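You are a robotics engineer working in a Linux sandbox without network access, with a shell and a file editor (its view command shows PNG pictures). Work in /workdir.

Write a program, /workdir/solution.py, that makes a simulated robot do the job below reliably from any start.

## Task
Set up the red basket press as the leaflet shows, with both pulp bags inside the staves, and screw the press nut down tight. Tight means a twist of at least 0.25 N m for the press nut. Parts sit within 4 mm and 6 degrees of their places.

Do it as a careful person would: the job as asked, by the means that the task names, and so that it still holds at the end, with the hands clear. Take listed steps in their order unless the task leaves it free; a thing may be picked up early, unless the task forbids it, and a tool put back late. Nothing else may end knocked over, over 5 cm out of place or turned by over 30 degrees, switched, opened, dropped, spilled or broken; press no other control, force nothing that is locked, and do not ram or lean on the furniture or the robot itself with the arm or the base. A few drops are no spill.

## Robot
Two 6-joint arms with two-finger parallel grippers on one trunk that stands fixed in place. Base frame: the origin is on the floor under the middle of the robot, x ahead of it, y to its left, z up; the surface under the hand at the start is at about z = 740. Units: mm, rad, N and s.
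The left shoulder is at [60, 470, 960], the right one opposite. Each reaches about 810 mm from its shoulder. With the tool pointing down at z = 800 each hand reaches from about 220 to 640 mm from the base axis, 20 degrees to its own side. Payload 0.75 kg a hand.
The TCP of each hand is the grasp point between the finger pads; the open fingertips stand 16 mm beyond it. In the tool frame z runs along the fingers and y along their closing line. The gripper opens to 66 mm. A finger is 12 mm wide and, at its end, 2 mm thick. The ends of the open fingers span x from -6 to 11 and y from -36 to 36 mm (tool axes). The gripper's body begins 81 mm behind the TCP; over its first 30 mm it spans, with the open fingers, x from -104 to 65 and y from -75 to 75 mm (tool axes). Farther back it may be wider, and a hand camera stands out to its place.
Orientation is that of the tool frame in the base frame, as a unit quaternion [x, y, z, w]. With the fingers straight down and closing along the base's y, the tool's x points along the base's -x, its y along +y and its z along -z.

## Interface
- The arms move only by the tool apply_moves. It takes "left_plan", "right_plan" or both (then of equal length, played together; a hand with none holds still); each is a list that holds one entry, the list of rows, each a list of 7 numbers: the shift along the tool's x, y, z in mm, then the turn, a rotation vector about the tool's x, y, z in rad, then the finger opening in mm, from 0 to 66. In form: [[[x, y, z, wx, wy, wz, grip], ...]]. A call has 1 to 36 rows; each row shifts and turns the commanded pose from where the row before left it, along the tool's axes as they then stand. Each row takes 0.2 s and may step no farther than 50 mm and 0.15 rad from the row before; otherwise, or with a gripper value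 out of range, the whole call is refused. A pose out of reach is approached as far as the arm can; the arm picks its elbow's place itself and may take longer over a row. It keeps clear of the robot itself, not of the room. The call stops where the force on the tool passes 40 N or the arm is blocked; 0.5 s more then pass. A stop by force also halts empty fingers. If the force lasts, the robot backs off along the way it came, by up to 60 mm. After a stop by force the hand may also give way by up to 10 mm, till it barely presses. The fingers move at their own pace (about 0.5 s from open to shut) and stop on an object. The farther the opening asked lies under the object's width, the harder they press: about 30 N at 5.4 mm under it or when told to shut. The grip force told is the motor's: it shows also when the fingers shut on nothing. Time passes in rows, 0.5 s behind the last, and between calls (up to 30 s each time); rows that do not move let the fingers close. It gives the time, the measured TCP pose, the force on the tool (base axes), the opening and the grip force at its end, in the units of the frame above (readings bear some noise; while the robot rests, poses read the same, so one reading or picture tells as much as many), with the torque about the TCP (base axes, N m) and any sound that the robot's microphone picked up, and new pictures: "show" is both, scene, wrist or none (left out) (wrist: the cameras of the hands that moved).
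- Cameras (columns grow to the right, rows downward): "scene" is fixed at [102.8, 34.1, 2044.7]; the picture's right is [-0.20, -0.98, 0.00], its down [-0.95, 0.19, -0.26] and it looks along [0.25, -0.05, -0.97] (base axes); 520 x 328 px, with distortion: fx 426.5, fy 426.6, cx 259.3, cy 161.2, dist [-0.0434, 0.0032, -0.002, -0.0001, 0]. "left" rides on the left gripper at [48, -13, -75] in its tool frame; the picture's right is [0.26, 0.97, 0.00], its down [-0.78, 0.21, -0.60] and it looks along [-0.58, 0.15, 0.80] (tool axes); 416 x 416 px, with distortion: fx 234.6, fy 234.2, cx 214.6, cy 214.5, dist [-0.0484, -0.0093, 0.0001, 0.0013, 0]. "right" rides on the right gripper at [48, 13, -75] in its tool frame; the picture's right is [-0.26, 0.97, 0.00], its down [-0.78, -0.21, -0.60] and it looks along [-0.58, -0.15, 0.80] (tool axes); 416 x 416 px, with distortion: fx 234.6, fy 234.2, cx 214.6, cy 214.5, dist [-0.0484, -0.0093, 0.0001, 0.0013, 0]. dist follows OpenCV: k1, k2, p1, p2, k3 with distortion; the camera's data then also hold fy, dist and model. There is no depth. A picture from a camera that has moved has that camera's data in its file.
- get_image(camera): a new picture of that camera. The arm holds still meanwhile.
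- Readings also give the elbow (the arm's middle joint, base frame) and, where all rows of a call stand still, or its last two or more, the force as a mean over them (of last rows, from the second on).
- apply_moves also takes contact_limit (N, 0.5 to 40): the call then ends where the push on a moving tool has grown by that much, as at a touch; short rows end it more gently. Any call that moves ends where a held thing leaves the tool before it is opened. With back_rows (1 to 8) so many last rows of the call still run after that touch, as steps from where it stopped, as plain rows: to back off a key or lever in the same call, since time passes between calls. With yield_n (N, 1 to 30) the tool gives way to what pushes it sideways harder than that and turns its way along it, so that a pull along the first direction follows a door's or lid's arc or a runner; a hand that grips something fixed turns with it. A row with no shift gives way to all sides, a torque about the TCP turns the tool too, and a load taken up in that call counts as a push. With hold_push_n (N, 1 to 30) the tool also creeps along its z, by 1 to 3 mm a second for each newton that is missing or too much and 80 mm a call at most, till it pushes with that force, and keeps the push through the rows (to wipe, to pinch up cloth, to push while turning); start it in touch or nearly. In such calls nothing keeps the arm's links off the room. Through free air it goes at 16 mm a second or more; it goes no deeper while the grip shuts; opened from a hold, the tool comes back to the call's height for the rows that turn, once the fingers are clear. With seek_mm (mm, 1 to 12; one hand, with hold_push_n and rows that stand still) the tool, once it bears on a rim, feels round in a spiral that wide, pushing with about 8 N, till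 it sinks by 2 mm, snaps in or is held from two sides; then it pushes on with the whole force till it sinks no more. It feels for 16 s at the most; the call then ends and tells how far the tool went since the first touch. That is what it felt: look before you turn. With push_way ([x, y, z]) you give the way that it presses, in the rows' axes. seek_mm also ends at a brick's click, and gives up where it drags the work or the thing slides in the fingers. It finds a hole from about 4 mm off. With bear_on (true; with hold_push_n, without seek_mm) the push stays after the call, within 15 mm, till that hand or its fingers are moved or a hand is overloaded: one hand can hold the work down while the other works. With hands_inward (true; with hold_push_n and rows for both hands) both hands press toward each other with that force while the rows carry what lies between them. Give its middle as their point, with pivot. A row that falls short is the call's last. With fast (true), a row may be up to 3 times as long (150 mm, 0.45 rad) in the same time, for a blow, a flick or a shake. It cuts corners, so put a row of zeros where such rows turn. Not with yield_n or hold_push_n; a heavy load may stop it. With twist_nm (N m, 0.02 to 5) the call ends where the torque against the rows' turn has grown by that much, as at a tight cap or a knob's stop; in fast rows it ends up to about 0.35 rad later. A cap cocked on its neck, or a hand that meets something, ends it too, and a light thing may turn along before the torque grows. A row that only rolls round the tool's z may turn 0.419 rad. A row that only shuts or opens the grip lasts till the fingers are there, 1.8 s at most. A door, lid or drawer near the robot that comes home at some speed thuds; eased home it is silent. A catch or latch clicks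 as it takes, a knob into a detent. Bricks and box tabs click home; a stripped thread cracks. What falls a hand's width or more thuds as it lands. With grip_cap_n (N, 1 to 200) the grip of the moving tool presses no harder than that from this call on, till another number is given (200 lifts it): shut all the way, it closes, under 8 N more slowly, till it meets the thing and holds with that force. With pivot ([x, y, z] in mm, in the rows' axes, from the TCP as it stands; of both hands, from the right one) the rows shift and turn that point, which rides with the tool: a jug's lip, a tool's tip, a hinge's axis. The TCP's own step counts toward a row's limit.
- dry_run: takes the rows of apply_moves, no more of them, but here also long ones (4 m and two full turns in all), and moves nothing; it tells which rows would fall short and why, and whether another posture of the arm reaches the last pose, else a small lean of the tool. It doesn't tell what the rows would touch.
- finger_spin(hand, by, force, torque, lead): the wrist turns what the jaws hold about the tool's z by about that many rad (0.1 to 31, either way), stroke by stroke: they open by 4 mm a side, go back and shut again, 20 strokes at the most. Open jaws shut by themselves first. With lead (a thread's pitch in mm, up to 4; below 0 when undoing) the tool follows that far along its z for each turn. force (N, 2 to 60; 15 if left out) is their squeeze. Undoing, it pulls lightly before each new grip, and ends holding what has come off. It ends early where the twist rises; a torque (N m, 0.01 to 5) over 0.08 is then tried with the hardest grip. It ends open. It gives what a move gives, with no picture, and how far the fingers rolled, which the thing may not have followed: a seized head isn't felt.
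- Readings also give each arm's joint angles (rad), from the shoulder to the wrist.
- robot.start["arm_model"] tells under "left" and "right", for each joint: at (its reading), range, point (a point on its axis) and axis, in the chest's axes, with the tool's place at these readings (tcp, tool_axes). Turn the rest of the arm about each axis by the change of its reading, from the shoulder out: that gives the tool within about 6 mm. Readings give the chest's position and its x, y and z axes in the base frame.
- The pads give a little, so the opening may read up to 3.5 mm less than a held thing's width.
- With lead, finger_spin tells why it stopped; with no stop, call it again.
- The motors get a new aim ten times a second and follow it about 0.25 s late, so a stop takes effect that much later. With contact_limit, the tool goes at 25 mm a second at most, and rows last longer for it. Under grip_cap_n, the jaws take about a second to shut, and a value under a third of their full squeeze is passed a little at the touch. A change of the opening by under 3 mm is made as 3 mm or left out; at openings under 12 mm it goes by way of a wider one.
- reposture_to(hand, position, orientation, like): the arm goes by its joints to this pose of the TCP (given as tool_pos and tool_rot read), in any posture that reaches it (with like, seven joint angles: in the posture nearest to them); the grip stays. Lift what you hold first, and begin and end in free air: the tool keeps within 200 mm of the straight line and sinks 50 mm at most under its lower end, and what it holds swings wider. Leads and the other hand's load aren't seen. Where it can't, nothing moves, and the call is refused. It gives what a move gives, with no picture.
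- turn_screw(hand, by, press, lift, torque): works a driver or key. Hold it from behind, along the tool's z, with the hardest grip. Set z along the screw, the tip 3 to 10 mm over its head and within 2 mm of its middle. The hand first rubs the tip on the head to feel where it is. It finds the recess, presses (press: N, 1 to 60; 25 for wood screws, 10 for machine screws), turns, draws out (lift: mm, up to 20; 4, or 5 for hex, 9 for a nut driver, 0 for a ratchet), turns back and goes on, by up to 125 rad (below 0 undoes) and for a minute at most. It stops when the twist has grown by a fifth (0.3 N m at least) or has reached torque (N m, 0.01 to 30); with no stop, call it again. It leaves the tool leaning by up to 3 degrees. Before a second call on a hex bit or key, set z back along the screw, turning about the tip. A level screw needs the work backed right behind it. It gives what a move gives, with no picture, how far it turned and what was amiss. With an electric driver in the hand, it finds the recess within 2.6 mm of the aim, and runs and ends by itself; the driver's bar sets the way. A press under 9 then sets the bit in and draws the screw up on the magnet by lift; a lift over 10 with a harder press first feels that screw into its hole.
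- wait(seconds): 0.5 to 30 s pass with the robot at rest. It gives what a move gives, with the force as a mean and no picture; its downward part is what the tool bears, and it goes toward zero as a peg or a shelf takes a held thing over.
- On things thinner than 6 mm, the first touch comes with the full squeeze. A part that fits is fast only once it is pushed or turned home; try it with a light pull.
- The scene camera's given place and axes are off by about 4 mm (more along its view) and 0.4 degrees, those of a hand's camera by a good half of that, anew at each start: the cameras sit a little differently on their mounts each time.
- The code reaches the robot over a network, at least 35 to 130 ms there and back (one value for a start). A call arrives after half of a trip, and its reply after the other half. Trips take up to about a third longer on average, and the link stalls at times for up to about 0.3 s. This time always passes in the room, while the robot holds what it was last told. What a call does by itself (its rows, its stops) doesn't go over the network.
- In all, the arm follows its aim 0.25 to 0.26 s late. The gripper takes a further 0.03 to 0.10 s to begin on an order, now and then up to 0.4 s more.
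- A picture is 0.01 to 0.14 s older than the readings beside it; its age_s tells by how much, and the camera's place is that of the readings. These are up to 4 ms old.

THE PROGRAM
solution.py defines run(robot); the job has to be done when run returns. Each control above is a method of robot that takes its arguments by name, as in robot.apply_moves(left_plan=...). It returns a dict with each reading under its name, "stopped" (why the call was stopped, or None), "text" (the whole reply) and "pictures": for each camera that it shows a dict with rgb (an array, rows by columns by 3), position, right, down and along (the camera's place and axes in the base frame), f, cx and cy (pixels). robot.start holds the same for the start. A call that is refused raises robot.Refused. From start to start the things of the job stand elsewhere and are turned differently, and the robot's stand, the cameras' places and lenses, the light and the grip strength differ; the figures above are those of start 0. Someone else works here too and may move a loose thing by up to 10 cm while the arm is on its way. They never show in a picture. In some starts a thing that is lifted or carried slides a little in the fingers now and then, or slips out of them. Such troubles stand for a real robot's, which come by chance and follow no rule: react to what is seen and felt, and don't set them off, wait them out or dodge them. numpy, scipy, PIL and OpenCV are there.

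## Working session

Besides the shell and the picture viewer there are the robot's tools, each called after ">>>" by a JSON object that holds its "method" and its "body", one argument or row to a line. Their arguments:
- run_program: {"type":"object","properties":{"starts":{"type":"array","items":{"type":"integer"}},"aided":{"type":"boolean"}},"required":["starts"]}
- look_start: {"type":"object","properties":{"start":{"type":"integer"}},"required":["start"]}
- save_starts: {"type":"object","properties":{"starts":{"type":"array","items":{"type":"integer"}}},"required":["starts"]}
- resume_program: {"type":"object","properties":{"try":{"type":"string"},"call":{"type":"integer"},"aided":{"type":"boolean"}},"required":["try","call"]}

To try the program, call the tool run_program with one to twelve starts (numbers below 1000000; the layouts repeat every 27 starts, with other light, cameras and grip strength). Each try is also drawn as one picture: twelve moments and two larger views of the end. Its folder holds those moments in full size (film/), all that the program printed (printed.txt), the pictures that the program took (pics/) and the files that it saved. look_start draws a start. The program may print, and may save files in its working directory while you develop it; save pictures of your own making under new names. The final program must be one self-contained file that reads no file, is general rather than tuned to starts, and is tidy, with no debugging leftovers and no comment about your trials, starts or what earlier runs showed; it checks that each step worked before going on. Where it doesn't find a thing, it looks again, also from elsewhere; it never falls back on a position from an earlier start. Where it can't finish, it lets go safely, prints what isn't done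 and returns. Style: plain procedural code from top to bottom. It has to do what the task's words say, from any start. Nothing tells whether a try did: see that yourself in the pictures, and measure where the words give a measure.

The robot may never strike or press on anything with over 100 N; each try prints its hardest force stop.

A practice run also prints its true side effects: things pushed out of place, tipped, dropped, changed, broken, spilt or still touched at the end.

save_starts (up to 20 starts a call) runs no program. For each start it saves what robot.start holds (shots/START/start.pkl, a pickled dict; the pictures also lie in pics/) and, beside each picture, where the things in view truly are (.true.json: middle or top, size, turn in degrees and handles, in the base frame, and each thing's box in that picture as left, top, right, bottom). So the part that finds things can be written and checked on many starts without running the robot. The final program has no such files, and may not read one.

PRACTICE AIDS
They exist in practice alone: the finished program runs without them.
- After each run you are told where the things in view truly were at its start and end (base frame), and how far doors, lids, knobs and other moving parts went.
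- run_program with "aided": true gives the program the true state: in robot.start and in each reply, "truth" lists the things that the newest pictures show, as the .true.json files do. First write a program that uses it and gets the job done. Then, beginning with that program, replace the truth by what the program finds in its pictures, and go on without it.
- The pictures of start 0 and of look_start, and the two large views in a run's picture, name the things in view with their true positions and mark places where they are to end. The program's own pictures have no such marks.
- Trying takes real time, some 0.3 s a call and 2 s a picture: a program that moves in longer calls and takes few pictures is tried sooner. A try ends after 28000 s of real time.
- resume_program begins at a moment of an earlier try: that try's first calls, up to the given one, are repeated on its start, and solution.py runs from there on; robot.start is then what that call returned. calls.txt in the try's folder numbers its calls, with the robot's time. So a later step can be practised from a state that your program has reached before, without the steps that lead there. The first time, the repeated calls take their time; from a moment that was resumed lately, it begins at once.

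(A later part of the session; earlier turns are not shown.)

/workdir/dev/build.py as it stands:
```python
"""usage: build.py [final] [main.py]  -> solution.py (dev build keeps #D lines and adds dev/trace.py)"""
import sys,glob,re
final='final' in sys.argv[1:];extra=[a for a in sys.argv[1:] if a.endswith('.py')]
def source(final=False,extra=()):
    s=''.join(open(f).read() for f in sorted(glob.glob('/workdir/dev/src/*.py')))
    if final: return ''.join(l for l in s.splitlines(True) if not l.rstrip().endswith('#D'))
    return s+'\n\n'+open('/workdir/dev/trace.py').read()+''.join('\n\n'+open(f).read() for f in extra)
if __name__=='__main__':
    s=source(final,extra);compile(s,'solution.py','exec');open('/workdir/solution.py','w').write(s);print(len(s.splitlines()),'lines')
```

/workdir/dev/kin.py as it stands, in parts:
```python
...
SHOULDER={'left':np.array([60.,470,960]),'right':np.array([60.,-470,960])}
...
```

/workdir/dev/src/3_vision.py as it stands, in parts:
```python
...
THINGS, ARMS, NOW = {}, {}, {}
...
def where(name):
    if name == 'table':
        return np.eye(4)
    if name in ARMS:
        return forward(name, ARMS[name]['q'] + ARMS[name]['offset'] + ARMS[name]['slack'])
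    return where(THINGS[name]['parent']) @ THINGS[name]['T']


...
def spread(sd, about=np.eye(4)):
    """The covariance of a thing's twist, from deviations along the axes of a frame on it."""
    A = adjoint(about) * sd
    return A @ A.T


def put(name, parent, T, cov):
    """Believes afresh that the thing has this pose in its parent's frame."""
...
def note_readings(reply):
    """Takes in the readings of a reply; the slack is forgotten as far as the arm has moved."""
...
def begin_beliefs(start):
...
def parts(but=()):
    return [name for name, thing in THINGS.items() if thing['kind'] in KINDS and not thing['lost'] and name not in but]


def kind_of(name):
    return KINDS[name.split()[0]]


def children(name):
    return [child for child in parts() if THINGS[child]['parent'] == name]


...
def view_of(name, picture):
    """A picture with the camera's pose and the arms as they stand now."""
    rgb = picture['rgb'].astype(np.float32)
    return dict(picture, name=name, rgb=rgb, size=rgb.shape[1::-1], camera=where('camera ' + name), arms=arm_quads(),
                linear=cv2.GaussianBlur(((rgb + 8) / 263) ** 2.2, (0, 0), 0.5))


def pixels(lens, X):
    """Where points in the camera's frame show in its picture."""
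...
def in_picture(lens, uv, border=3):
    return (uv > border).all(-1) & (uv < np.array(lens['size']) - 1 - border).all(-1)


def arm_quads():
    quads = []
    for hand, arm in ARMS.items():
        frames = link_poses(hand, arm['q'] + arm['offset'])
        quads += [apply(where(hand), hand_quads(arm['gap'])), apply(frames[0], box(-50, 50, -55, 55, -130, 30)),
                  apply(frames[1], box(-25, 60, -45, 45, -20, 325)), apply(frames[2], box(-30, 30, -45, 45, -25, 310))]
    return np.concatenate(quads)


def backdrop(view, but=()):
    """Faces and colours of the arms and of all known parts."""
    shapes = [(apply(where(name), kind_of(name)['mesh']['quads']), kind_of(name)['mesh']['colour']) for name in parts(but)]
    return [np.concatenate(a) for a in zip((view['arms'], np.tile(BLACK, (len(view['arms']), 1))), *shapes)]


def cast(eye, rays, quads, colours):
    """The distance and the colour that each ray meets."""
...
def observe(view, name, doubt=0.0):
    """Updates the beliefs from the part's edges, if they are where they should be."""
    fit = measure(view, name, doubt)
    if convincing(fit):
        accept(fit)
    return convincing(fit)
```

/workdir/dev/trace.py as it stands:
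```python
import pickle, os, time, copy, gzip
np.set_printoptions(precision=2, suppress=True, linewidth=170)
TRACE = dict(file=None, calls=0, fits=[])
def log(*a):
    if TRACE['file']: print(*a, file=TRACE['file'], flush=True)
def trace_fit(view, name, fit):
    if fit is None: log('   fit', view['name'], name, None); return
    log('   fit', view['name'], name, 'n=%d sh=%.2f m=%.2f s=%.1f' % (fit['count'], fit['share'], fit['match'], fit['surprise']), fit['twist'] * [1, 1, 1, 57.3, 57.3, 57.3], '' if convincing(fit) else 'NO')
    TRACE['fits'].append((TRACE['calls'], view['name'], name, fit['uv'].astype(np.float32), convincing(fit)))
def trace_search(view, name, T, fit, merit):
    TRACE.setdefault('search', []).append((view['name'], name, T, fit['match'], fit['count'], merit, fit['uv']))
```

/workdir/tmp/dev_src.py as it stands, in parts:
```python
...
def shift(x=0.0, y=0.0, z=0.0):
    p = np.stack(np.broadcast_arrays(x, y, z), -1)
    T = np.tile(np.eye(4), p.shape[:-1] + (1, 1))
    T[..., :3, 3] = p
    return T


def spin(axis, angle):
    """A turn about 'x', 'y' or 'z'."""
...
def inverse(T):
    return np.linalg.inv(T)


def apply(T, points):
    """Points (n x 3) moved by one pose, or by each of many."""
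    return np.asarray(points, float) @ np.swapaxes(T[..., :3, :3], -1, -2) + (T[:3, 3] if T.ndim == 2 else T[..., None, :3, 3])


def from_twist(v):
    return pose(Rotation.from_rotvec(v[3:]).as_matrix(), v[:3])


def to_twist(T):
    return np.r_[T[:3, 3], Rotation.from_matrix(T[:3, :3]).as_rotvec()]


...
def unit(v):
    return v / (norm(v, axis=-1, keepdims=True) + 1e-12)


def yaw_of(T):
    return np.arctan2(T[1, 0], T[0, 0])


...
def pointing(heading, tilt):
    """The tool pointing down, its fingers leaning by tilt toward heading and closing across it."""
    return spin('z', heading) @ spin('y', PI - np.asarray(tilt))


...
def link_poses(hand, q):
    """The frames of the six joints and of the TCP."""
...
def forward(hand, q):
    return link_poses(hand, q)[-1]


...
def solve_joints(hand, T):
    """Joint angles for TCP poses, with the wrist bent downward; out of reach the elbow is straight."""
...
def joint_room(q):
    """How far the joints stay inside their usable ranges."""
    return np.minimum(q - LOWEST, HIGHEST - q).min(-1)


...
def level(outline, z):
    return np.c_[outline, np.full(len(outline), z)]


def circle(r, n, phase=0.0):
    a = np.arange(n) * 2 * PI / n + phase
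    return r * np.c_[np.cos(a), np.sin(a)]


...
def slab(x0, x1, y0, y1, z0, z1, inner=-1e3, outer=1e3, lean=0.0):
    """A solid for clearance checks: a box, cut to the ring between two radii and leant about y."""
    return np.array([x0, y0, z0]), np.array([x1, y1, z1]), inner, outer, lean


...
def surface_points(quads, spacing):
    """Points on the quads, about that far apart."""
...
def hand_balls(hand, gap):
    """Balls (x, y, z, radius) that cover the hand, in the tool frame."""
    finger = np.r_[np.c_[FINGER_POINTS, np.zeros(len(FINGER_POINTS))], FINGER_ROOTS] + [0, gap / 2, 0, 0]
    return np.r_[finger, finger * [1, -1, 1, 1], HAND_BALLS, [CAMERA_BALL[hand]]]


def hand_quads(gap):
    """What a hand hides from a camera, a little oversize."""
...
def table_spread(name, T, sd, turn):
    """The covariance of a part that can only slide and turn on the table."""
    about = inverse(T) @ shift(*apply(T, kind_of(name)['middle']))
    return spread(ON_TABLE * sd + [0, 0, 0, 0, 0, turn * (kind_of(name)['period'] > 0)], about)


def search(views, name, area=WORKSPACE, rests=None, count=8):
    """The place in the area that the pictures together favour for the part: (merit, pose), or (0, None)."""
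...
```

View /workdir/tmp/m.png

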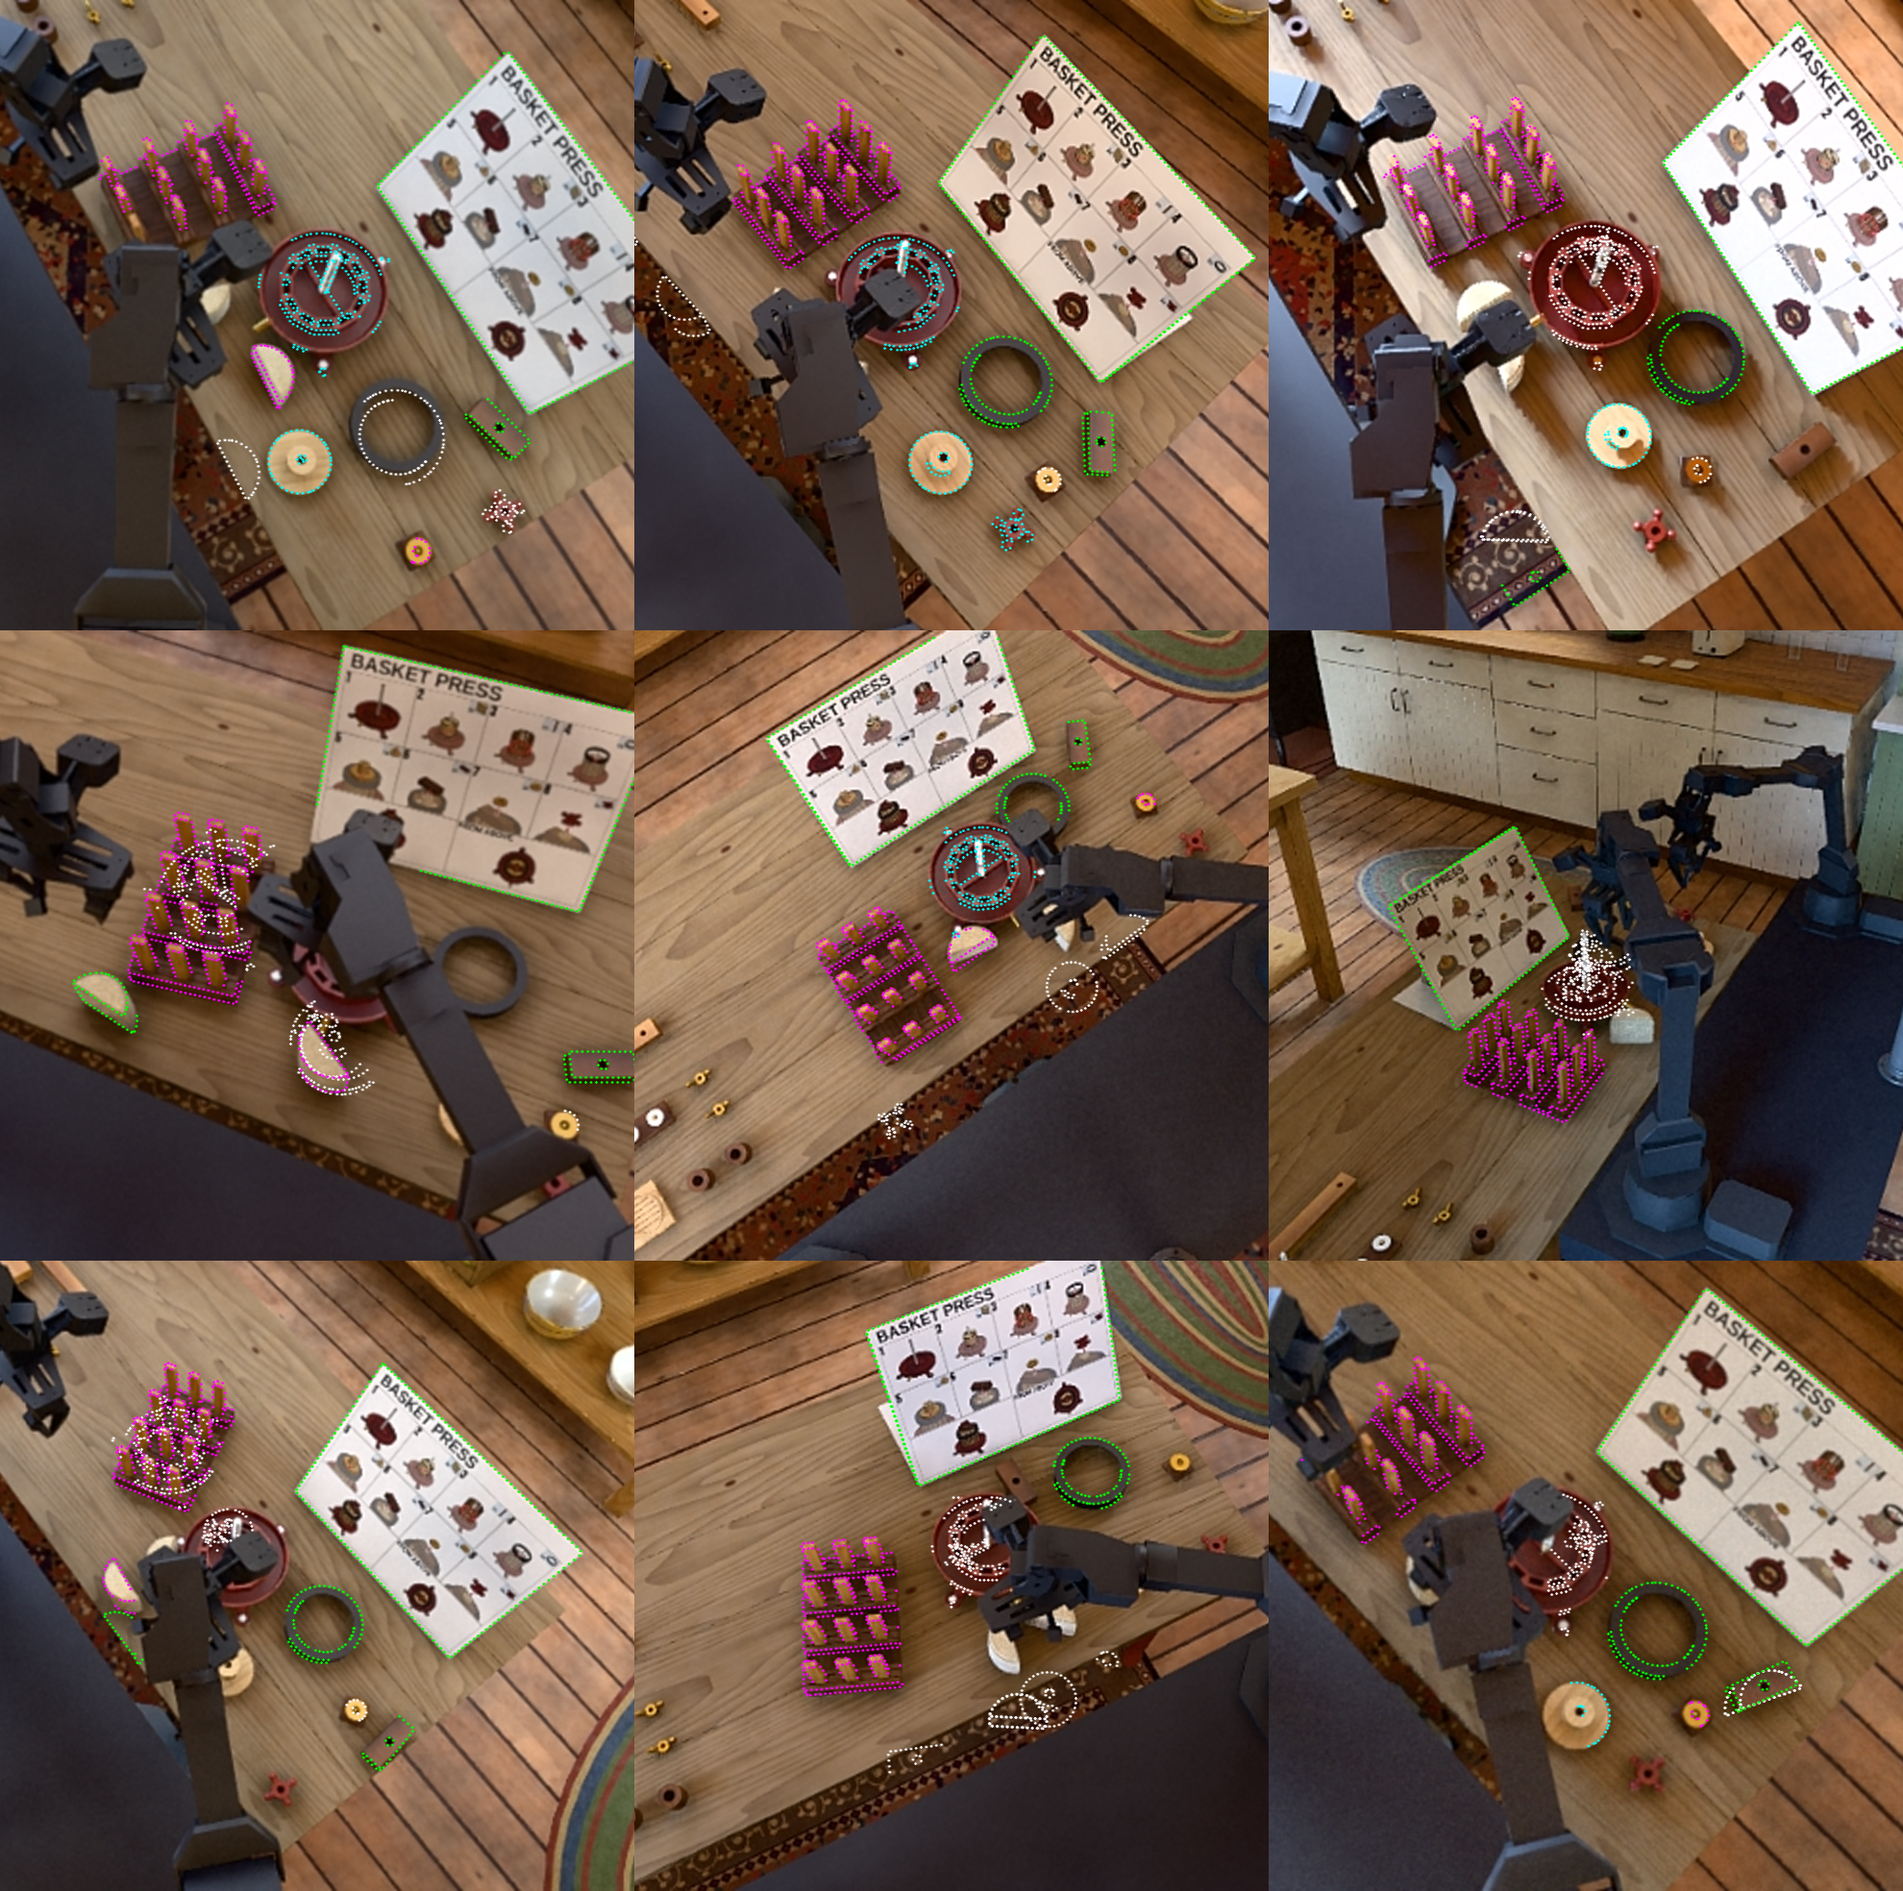

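```bash
cd /workdir; export OMP_NUM_THREADS=1 OPENBLAS_NUM_THREADS=1; cat > dev/src/5_motion.py <<'E'


# ---------------------------------------------------------------- clearance

ROBOT_STAND = dict(solids=[slab(-500, 185, -700, 700, 0, 845)])
for entry in KINDS.values():
    entry['points'] = surface_points(entry['mesh']['quads'], 10) if entry['radius'] < 80 else None


def distance_to(kind, points):
    """The signed distance from points in a part's own frame to its solids."""
    nearest = np.full(len(points), np.inf)
    for low, high, inner, outer, lean in kind['solids']:
        p = apply(spin('y', -lean), points) if lean else points
        r = np.hypot(p[:, 0], p[:, 1])
        d = np.c_[np.maximum(low - p, p - high), np.maximum(r - outer, inner - r)]
        nearest = np.minimum(nearest, norm(np.maximum(d, 0), axis=1) + np.minimum(d.max(1), 0))
    return nearest


def clearance(points, but=(), reach=70.0):
    """The distance from each point to the table or the nearest part, up to reach."""
    nearest = np.minimum(points[:, 2] - TABLE, reach) if 'table' not in but else np.full(len(points), reach)
    for name in parts(but):
        kind, T = kind_of(name), where(name)
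        offset = points - apply(T, kind['middle'])
        near = np.flatnonzero(np.einsum('ij,ij->i', offset, offset) < (kind['radius'] + reach) ** 2)
        if len(near):
            nearest[near] = np.minimum(nearest[near], distance_to(kind, apply(inverse(T), points[near])))
    return nearest


def held_by(hand):
    return next(iter(children(hand)), None)


def true_joints(hand):
    return ARMS[hand]['q'] + ARMS[hand]['offset'] + ARMS[hand]['slack']


def joints_for(hand, T):
    """The joint readings at which the TCP truly has these poses."""
    return solve_joints(hand, T) - ARMS[hand]['offset'] - ARMS[hand]['slack']


def reachable(hand, T):
    return (joint_room(joints_for(hand, T)) > 0) & (solve_joints(hand, T)[..., 2] > LOWEST[2])


def arm_balls(hand, q):
    """Rough balls over the whole arm for these joint readings: centres and radii."""
    frames = link_poses(hand, q + ARMS[hand]['offset'])
    gap = ARMS[hand]['gap'] / 2
    tool = np.r_[HAND_BALLS, [CAMERA_BALL[hand]], [[6, s * (gap + y), z, r] for s in (1, -1) for y, z, r in
                                                  ((2, 8, 10), (6, -10, 14), (12, -32, 20), (16, -58, 26))]]
    links = [(frames[1], np.array([[0, 0, z, 55.0] for z in (0, 100, 200)])),
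             (frames[2], np.array([[0, 0, z, 48.0] for z in (0, 60, 120, 180, 240, 290)])), (frames[6], tool)]
    return np.concatenate([apply(F, b[:, :3]) for F, b in links], -2), np.concatenate([b[:, 3] for _, b in links])


def hand_room(hand, T, gap, but=()):
    """The clearance of the hand at each of these poses."""
    balls = hand_balls(hand, gap)
    return (clearance(apply(T, balls[:, :3]).reshape(-1, 3), but).reshape(len(T), -1) - balls[:, 3]).min(1)


def arm_room(hand, q, but=()):
    """The clearance of the arm and its load from the parts, the stand and the other arm."""
    load = held_by(hand)
    but = (*but, load)
    T = forward(hand, q + ARMS[hand]['offset'] + ARMS[hand]['slack'])
    centres, radii = arm_balls(hand, q)
    room = np.minimum(hand_room(hand, T, ARMS[hand]['gap'], but),
                      (clearance(centres[:, 3:9].reshape(-1, 3), but, 90).reshape(len(q), -1) - radii[3:9]).min(1))
    if load:
        points = apply(T @ THINGS[load]['T'], kind_of(load)['points'])
        room = np.minimum(room, clearance(points.reshape(-1, 3), but).reshape(len(q), -1).min(1))
        few = points[:, ::len(points[0]) // 16]
        centres, radii = np.concatenate([centres, few], 1), np.r_[radii, np.full(few.shape[1], 8)]
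    room = np.minimum(room, (distance_to(ROBOT_STAND, centres[:, 9:].reshape(-1, 3)).reshape(len(q), -1) - radii[9:]).min(1))
    if OTHER[hand] not in but:
        others, sizes = arm_balls(OTHER[hand], ARMS[OTHER[hand]]['q'])
        room = np.minimum(room, (norm(centres[:, :, None] - others, axis=3) - radii[:, None] - sizes).min((1, 2)) - 8)
    return np.minimum(room, (centres[..., 2] - radii).min(1) - NOW['ceiling'])


# ---------------------------------------------------------------- moving an arm

# A joint stops this far short of its aim, because of its friction.
PLAY = np.array([3, 10, 7.5, 2.5, 2, 5]) * 1e-3


def send(hand, aims, grip, free=True, **options):
    """Sends joint aims as rows. In free air, the aim is known to end within the play of the reading."""
    arm = ARMS[hand]
    rows = []
    for aim, opening in zip(aims, np.broadcast_to(grip, len(aims))):
        step = to_twist(inverse(forward(hand, arm['aim'])) @ forward(hand, aim))
        pieces = int(max(norm(step[:3]) / 48, norm(step[3:]) / 0.145) * 1.02) + 1
        poses = forward(hand, np.linspace(arm['aim'], aim, pieces + 1))
        rows += [[*map(float, to_twist(inverse(a) @ b)), float(np.clip(opening, 0, 66))] for a, b in zip(poses, poses[1:])]
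        arm.update(aim=aim, grip=opening)
    for first in range(0, len(rows), 36):
        reply = NOW['robot'].apply_moves(**{hand + '_plan': [rows[first:first + 36]]}, **options)
        note_readings(reply)
        if reply['stopped']:
            arm['aim'] = arm['q']
            break
    trace_move(hand, rows, options, reply)  #D
    if free:
        arm['aim'] = arm['q'] + np.clip(arm['aim'] - arm['q'], -PLAY, PLAY)
    return reply


def follow(hand, path, step=36.0, grip=None, pause=0, **options):
    """Leads the arm through these joint readings, aiming past each by the play; the last step is eased."""
    arm = ARMS[hand]
    q, lag, aims = arm['q'], arm['aim'] - arm['q'], []
    for goal in path:
        change = goal - q
        lag = np.where(np.abs(change) > 4e-4, np.sign(change) * PLAY, np.clip(lag, -PLAY, PLAY) - change)
        poses = forward(hand, np.linspace(q, goal, 6))
        length = sum(max(norm(v[:3]), norm(v[3:]) * 300) for v in map(to_twist, inverse(poses[:-1]) @ poses[1:]))
        aims += list(np.linspace(q, goal, int(length / step) + 2)[1:] + lag)
        q = goal
    if length > 8:
        aims[-1:] = [aims[-1] - change * f * min(1, step / length) for f in (0.4, 0.12, 0)]
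    return send(hand, aims + aims[-1:] * pause, arm['grip'] if grip is None else grip, **options)


def line_to(hand, T, spacing=15.0):
    """Joint readings along the straight line from the hand's pose to T."""
    start = where(hand)
    v = to_twist(inverse(start) @ T)
    n = int(max(norm(v[:3]), norm(v[3:]) * 150) / spacing) + 1
    return joints_for(hand, np.array([start @ from_twist(v * t) for t in np.arange(1, n + 1) / n]))


def glide(hand, T, step=15.0, **options):
    return follow(hand, line_to(hand, T), step, **options)


def settle(hand, T, point=(0, 0, 0), within=0.8, tries=5):
    """Corrects until a point of the tool frame is where the pose T puts it. Gives the miss."""
    for attempt in range(tries + 1):
        miss = apply(T, point) - apply(where(hand), point)
        if attempt == tries or (norm(miss) < within and norm(to_twist(inverse(T) @ where(hand))[3:]) < 0.015):
            log('   settle', hand, attempt, miss)  #D
            return miss
        follow(hand, [joints_for(hand, T)], 10)


def set_grip(hand, opening, **options):
    return send(hand, [ARMS[hand]['aim']] * 2, opening, free=False, **options)


def route_cost(hand, route, but):
    """The length of a route through joint space, with a toll where it passes close; infinite if it touches."""
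    legs = [np.linspace(a, b, int(np.abs((b - a) * [600, 600, 450, 200, 250, 120]).sum() / 22) + 2)[1:] for a, b in zip(route, route[1:])]
    q = np.concatenate([route[:1]] + legs)
    room = arm_room(hand, q, but)
    from_ends = np.minimum(room[0] + 2.5 * np.arange(len(q)), room[-1] + 2.5 * np.arange(len(q))[::-1])
    if (room < np.minimum(from_ends - 3, 9)).any():
        return np.inf
    return len(q) + 3 * len(route) + np.maximum(np.minimum(from_ends, 28) - room, 0).sum()


def raised(hand, q, height, back):
    """The joints with the wrist raised and drawn back toward the shoulder."""
    T = forward(hand, q)
    return solve_joints(hand, shift(-back * np.cos(q[0]), -back * np.sin(q[0]), height) @ T)


def plan_route(hand, goal, but=()):
    start = ARMS[hand]['q']
    best = route_cost(hand, [start, goal], but), [goal]
    for attempt in range(60):
        if best[0] < np.inf and attempt >= (8 if best[0] > 30 + 1.3 * np.abs((goal - start) * [27, 27, 20, 9, 11, 5]).sum() else 0):
            break
        wild = attempt > 12
        height, back = RANDOM.uniform(30, 130 + 70 * wild), RANDOM.uniform(0, 60 + 200 * wild)
        ends = [[start, goal], [start], [goal], [(start + goal) / 2]][attempt % 4]
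        vias = [np.clip(raised(hand, q, height, back), LOWEST, HIGHEST) for q in ends]
        cost = route_cost(hand, [start] + vias + [goal], but)
        if cost < best[0]:
            best = cost, vias + [goal]
    return best[1] if best[0] < np.inf else None


def travel(hand, goal, but=(), **options):
    """Takes the arm by a clear route to these joint readings, parking the other arm if that is in the way."""
    route = plan_route(hand, goal, but) if arm_room(hand, goal[None], but)[0] > 0 else None
    if route is None and OTHER[hand] not in but and not parked(OTHER[hand]):
        park(OTHER[hand])
    route = route or plan_route(hand, goal, but)
    log('  travel', hand, route and len(route), goal)  #D
    return route is not None and not follow(hand, route, **options)['stopped']


def parking(hand):
    side = 1 if hand == 'left' else -1
    return solve_joints(hand, shift(300, 500 * side, 1090) @ pointing(0.1 * side, 0.2))


def parked(hand):
    return np.abs(ARMS[hand]['q'] - parking(hand)).max() < 0.1


def park(hand):
    route = None if parked(hand) else plan_route(hand, parking(hand))
    if route:
        follow(hand, route)


# ---------------------------------------------------------------- looking

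def picture_from(camera):
    return view_of(camera, NOW['robot'].get_image(camera=camera)['pictures'][camera])


def in_plain_view(hand, T, points, but):
    """The share of these points that the hand's camera would see with the TCP at T."""
    camera = T @ THINGS['camera ' + hand]['T']
    load = held_by(hand)
    quads = [backdrop(dict(arms=arm_quads([OTHER[hand]])), (*but, load))[0], apply(T, hand_quads(ARMS[hand]['gap']))]
    quads = np.concatenate(quads + ([apply(T @ THINGS[load]['T'], kind_of(load)['mesh']['quads'])] if load else []))
    sight = points - camera[:3, 3]
    clear = cast(camera[:3, 3], unit(sight), quads, quads[:, 0])[0] > norm(sight, axis=1) - 6
    return (clear & in_picture(NOW['lens'][hand], pixels(NOW['lens'][hand], apply(inverse(camera), points)), 15)).mean()


def viewpoint(hand, points, distance, wish=None, but=(), avoid=None):
    """Joints from which the hand's camera sees the points: near the wished (heading, tilt, roll), else near by."""
    target, n = points.mean(0), 1500
    angles = RANDOM.uniform([-1.3, -0.35, -1.2], [1.3, 1.15, 1.2], (n, 3))
    ahead = np.arctan2(*(target - SHOULDER[hand])[1::-1])
    R = pointing(ahead + angles[:, 0], angles[:, 1]) @ spin('z', angles[:, 2])
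    far = distance * RANDOM.uniform(0.85, 1.6, n)
    rays = unit(np.c_[RANDOM.uniform(-0.15, 0.15, n), RANDOM.uniform(-0.5, -0.1, n), np.ones(n)]) * far[:, None]
    T = shift(*(target - np.einsum('nij,nj->ni', R[:, :3, :3], apply(THINGS['camera ' + hand]['T'], rays))).T) @ R
    q = joints_for(hand, T)
    cost = 4 * (far / distance - 1) + (np.abs(q - ARMS[hand]['q']) @ [2, 1, 1, 0.5, 0.7, 0.3] if wish is None else 3 * norm(angles - wish, axis=1))
    if avoid is not None:
        cost += 5 * np.maximum(unit(target - (T @ THINGS['camera ' + hand]['T'])[:, :3, 3]) @ avoid - 0.7, 0) / 0.3
    order = [k for k in np.argsort(cost + 1e3 * ~reachable(hand, T))[:150] if reachable(hand, T[k])]
    order = np.array(order, int)[arm_room(hand, q[order]) > 28][:25] if order else []
    return min(((cost[k] + 12 * (1 - in_plain_view(hand, T[k], points, but)), list(q[k])) for k in order), default=(0, None))[1]


def look_at(hand, points, distance, wish=None, but=(), avoid=None):
    """Brings the hand's camera to bear on the points and takes a picture; None if it can't."""
    q = viewpoint(hand, np.array(points, float), distance, wish, but, avoid)
    if q is None or not travel(hand, np.array(q), pause=1):
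        return None
    return picture_from(hand)


def observe_fixed(view):
    """Takes the camera's bearings from the parts that stand firm and fill enough of its picture."""
    return [name for name in ('base', 'rack') if name in parts() and observe(view, name)]
E
cat > dev/src/6_survey.py <<'E'


# ---------------------------------------------------------------- the first survey

STAVES = [f'stave {k}' for k in range(12)]
LOOSE = ['hoop', 'plate', 'bag 0', 'bag 1', 'nut', 'washer', 'block']


def patch(x, y, radius, z=TABLE + 20):
    return level(np.r_[circle(radius, 8), [[0, 0]]] + [x, y], z)


def find(views, name, area=WORKSPACE, rests=None, enough=0.15):
    """Searches the pictures for a part and, if it is there, believes it."""
    merit, T = search(views, name, area, rests)
    log('  find', name, round(merit, 2), T if T is None else (T[:3, 3], round(yaw_of(T) / DEG)))  #D
    if merit < enough:
        return False
    put(name, 'table', T, table_spread(name, T, 8, 0.06))
    if name == 'rack':
        for stave, slot in zip(STAVES, RACK_SLOTS):
            put(stave, 'rack', slot, spread([0.3, 0.3, 0.1, 0.003, 0.003, 0.01]))
    if name == 'washer':
        put('stand', 'table', T @ inverse(UPRIGHT[name]), table_spread('stand', T, 3, 0))
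    return True


def survey():
    """Finds the parts and calibrates both arms on the base."""
    for hand in HANDS:
        park(hand)
    scene = picture_from('scene')
    find([scene], 'leaflet', (550, 950, -400, 300))
    for name in ('base', 'rack'):
        if find([scene], name, enough=0.1):
            observe(scene, name)
    views = [scene]
    spots = {'left': [(400, 150)], 'right': [(380, -130), (400, -400), (630, -380)]}
    for hand in HANDS:
        for distance, wish in ((380, (0, 0.2, 0)), (300, (0.7, 0.5, -0.8)), (260, (-0.7, 0.6, 0.8))):
            view = look_at(hand, patch(*where('base')[:2, 3], 90, TABLE + 50), distance, wish, ['base'])
            observe_fixed(view)
        for spot in spots[hand]:
            view = look_at(hand, patch(*spot, 150), 400, (0, -0.1, 0), parts())
            observe_fixed(view)
            views.append(view)
        park(hand)
    return views
E
cat > dev/src/9_run.py <<'E'


def begin(robot):
    begin_beliefs(robot.start)
    NOW.update(robot=robot, ceiling=TABLE + 210)
    for arm in ARMS.values():
        arm.update(aim=arm['q'], grip=66.0)
E
python - <<'E'
p='/workdir/dev/src/3_vision.py';s=open(p).read()
s=s.replace("""def arm_quads():
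    quads = []
    for hand, arm in ARMS.items():
""","""def arm_quads(hands=HANDS):
    quads = []
    for hand in hands:
        arm = ARMS[hand]
""")
open(p,'w').write(s)
E
cat >> dev/trace.py <<'E'
def trace_move(hand, rows, options, reply):
    a = ARMS[hand]
    log('   move#%d' % TRACE['calls'], hand, len(rows), 'lag', ((a['aim'] - a['q']) * 1000).round(1), 'at', where(hand)[:3, 3].round(1), 'F', np.array(reply[hand + '_ft_force']), 'gap', reply[hand + '_finger_gap'], options or '', ('STOP ' + str(reply['stopped'])) if reply['stopped'] else '')
class Tap:
    def __init__(s, robot): s.robot = robot; s.start = robot.start; s.Refused = robot.Refused; s.log = []
    def __getattr__(s, name):
        def call(**k):
            r = getattr(s.robot, name)(**k); TRACE['calls'] += 1
            s.log.append((TRACE['calls'], name, k, {a: b for a, b in r.items() if a != 'pictures'}))
            if r.get('pictures'): checkpoint('pic', r); log('  picture #%d' % TRACE['calls'], list(r['pictures']))
            t = r.get('text', '')
            if name != 'apply_moves' and name != 'get_image' or 'sound' in t or 'heard' in t: log('   text:', ' | '.join(l for l in t.splitlines() if not l.startswith(('left_', 'right_', 'chest', 't:'))))
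            return r
        return call
def checkpoint(tag, reply=None):
    now = {k: v for k, v in NOW.items() if k not in ('robot', 'reply', 'cov', 'views')}
    pics = {k: dict(p, rgb=None) for k, p in reply['pictures'].items()} if reply else None
    with gzip.open('ck/%s%04d.gz' % (tag, TRACE['calls']), 'wb', 1) as f: pickle.dump((THINGS, ARMS, now, NOW['cov'] if tag != 'pic' else NOW['cov'].astype(np.float32), pics, TRACE['calls']), f)
    if tag != 'pic': log('CHECKPOINT', tag, TRACE['calls'])
def restore(path):
    t, a, n, cov, pics, calls = pickle.load(gzip.open(path))
    THINGS.clear(); THINGS.update(t); ARMS.clear(); ARMS.update(a); NOW.update(n, cov=cov.astype(float)); TRACE['calls'] = calls
    return pics
def traced(robot, main):
    os.makedirs('ck', exist_ok=True); TRACE.update(file=open('log.txt', 'w'), calls=0, fits=[]); tap = Tap(robot); t0 = time.time(); c0 = time.process_time()
    try: main(tap)
    except Exception:
        import traceback; log(traceback.format_exc()); print(traceback.format_exc()[-600:])
    finally:
        log('END calls', TRACE['calls'], 'real %.0f cpu %.0f' % (time.time() - t0, time.process_time() - c0)); checkpoint('end')
        pickle.dump((tap.log, TRACE['fits']), open('calls.pkl', 'wb'))
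E
cat > dev/m1.py <<'E'
def main(robot):
    begin(robot); views = survey(); checkpoint('survey')
    pickle.dump([{k: (v.astype(np.uint8) if k == 'rgb' else v) for k, v in w.items() if isinstance(k, str) and k not in ('linear', 'maps', 'tones')} for w in views], open('views.pkl', 'wb'))
    for name in LOOSE: find(views, name)
def run(robot): traced(robot, main)
E
python dev/build.py dev/m1.py
```

```text
1173 lines
```

>>> {"method": "run_program", "body": {
  "starts": [1]
}}

```text
start 1: the program ran to its end; ended at 1 s after 1 calls; force stops 0; side effects: none; picture: runs/008_start1/film.png
truly, at the start (base frame, mm): oak stave middle [329.0, 205.0, 803.0], turned -94.0 degrees; oak stave middle [325.0, 155.0, 803.0], turned -94.0 degrees; oak stave middle [321.0, 105.0, 803.0], turned -94.0 degrees; oak stave middle [395.0, 200.0, 803.0], turned -94.0 degrees; oak stave middle [391.0, 150.0, 803.0], turned -94.0 degrees; oak stave middle [387.0, 100.0, 803.0], turned -94.0 degrees; oak stave middle [460.0, 195.0, 803.0], turned -94.0 degrees; oak stave middle [456.0, 145.0, 803.0], turned -94.0 degrees; oak stave middle [453.0, 95.0, 803.0], turned -94.0 degrees; oak stave middle [526.0, 190.0, 803.0], turned -94.0 degrees; oak stave middle [522.0, 140.0, 803.0], turned -94.0 degrees; oak stave middle [518.0, 90.0, 803.0], turned -94.0 degrees; pulp bag middle [352.0, -37.0, 775.0], turned 169.0 degrees; pulp bag middle [397.0, -171.0, 775.0], turned -94.0 degrees; iron hoop middle [511.0, -324.0, 751.0], turned -97.0 degrees; pressing plate middle [361.0, -298.0, 765.0], turned 69.0 degrees
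truly, at the end (base frame, mm): oak stave middle [329.0, 205.0, 803.0], turned -94.0 degrees; oak stave middle [325.0, 155.0, 803.0], turned -94.0 degrees; oak stave middle [321.0, 105.0, 803.0], turned -94.0 degrees; oak stave middle [395.0, 200.0, 803.0], turned -94.0 degrees; oak stave middle [391.0, 150.0, 803.0], turned -94.0 degrees; oak stave middle [387.0, 100.0, 803.0], turned -94.0 degrees; oak stave middle [460.0, 195.0, 803.0], turned -94.0 degrees; oak stave middle [456.0, 145.0, 803.0], turned -94.0 degrees; oak stave middle [453.0, 95.0, 803.0], turned -94.0 degrees; oak stave middle [526.0, 190.0, 803.0], turned -94.0 degrees; oak stave middle [522.0, 140.0, 803.0], turned -94.0 degrees; oak stave middle [518.0, 90.0, 803.0], turned -94.0 degrees; pulp bag middle [352.0, -37.0, 775.0], turned 169.0 degrees; pulp bag middle [397.0, -171.0, 775.0], turned -94.0 degrees; iron hoop middle [511.0, -324.0, 751.0], turned -97.0 degrees; pressing plate middle [361.0, -298.0, 765.0], turned 69.0 degrees
                      ~~~~~~^^
  File "solution.py", line 1109, in survey
    observe_fixed(view)
    ~~~~~~~~~~~~~^^^^^^
  File "solution.py", line 1067, in observe_fixed
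    return [name for name in ('base', 'rack') if name in parts() and observe(view, name)]
                                                                     ~~~~~~~^^^^^^^^^^^^
  File "solution.py", line 675, in observe
    fit = measure(view, name, doubt)
  File "solution.py", line 652, in measure
    camera = 'camera ' + view['name']
                         ~~~~^^^^^^^^
TypeError: 'NoneType' object is not subscriptable
```

```bash
cd /workdir; cat runs/008_start1/log.txt | head -30; wc -l dev/src/*.py
```

```text
  picture #1 ['scene']
  find leaflet 0.37 (array([ 680.1 , -209.42,  740.01]), 1)
  find base 0.21 (array([ 504.32, -111.96,  740.  ]), 0)
   fit scene base n=228 sh=0.32 m=0.72 s=5.0 [  3.05   2.25 -15.29  -0.27   0.35  -0.15] 
  find rack 0.27 (array([407.48, 134.16, 740.  ]), -4)
   fit scene rack n=259 sh=0.35 m=0.74 s=1.5 [ 4.49  6.72  4.02  0.09  0.04 -0.07] 
Traceback (most recent call last):
  File "solution.py", line 1161, in traced
    try: main(tap)
         ~~~~^^^^^
  File "solution.py", line 1170, in main
    begin(robot); views = survey(); checkpoint('survey')
                          ~~~~~~^^
  File "solution.py", line 1109, in survey
    observe_fixed(view)
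    ~~~~~~~~~~~~~^^^^^^
  File "solution.py", line 1067, in observe_fixed
    return [name for name in ('base', 'rack') if name in parts() and observe(view, name)]
                                                                     ~~~~~~~^^^^^^^^^^^^
  File "solution.py", line 675, in observe
    fit = measure(view, name, doubt)
  File "solution.py", line 652, in measure
    camera = 'camera ' + view['name']
                         ~~~~^^^^^^^^
TypeError: 'NoneType' object is not subscriptable

END calls 1 real 4 cpu 3
CHECKPOINT end 1
  134 dev/src/1_geometry.py
  192 dev/src/2_models.py
  352 dev/src/3_vision.py
  129 dev/src/4_search.py
  260 dev/src/5_motion.py
   48 dev/src/6_survey.py
    7 dev/src/9_run.py
 1122 total
```

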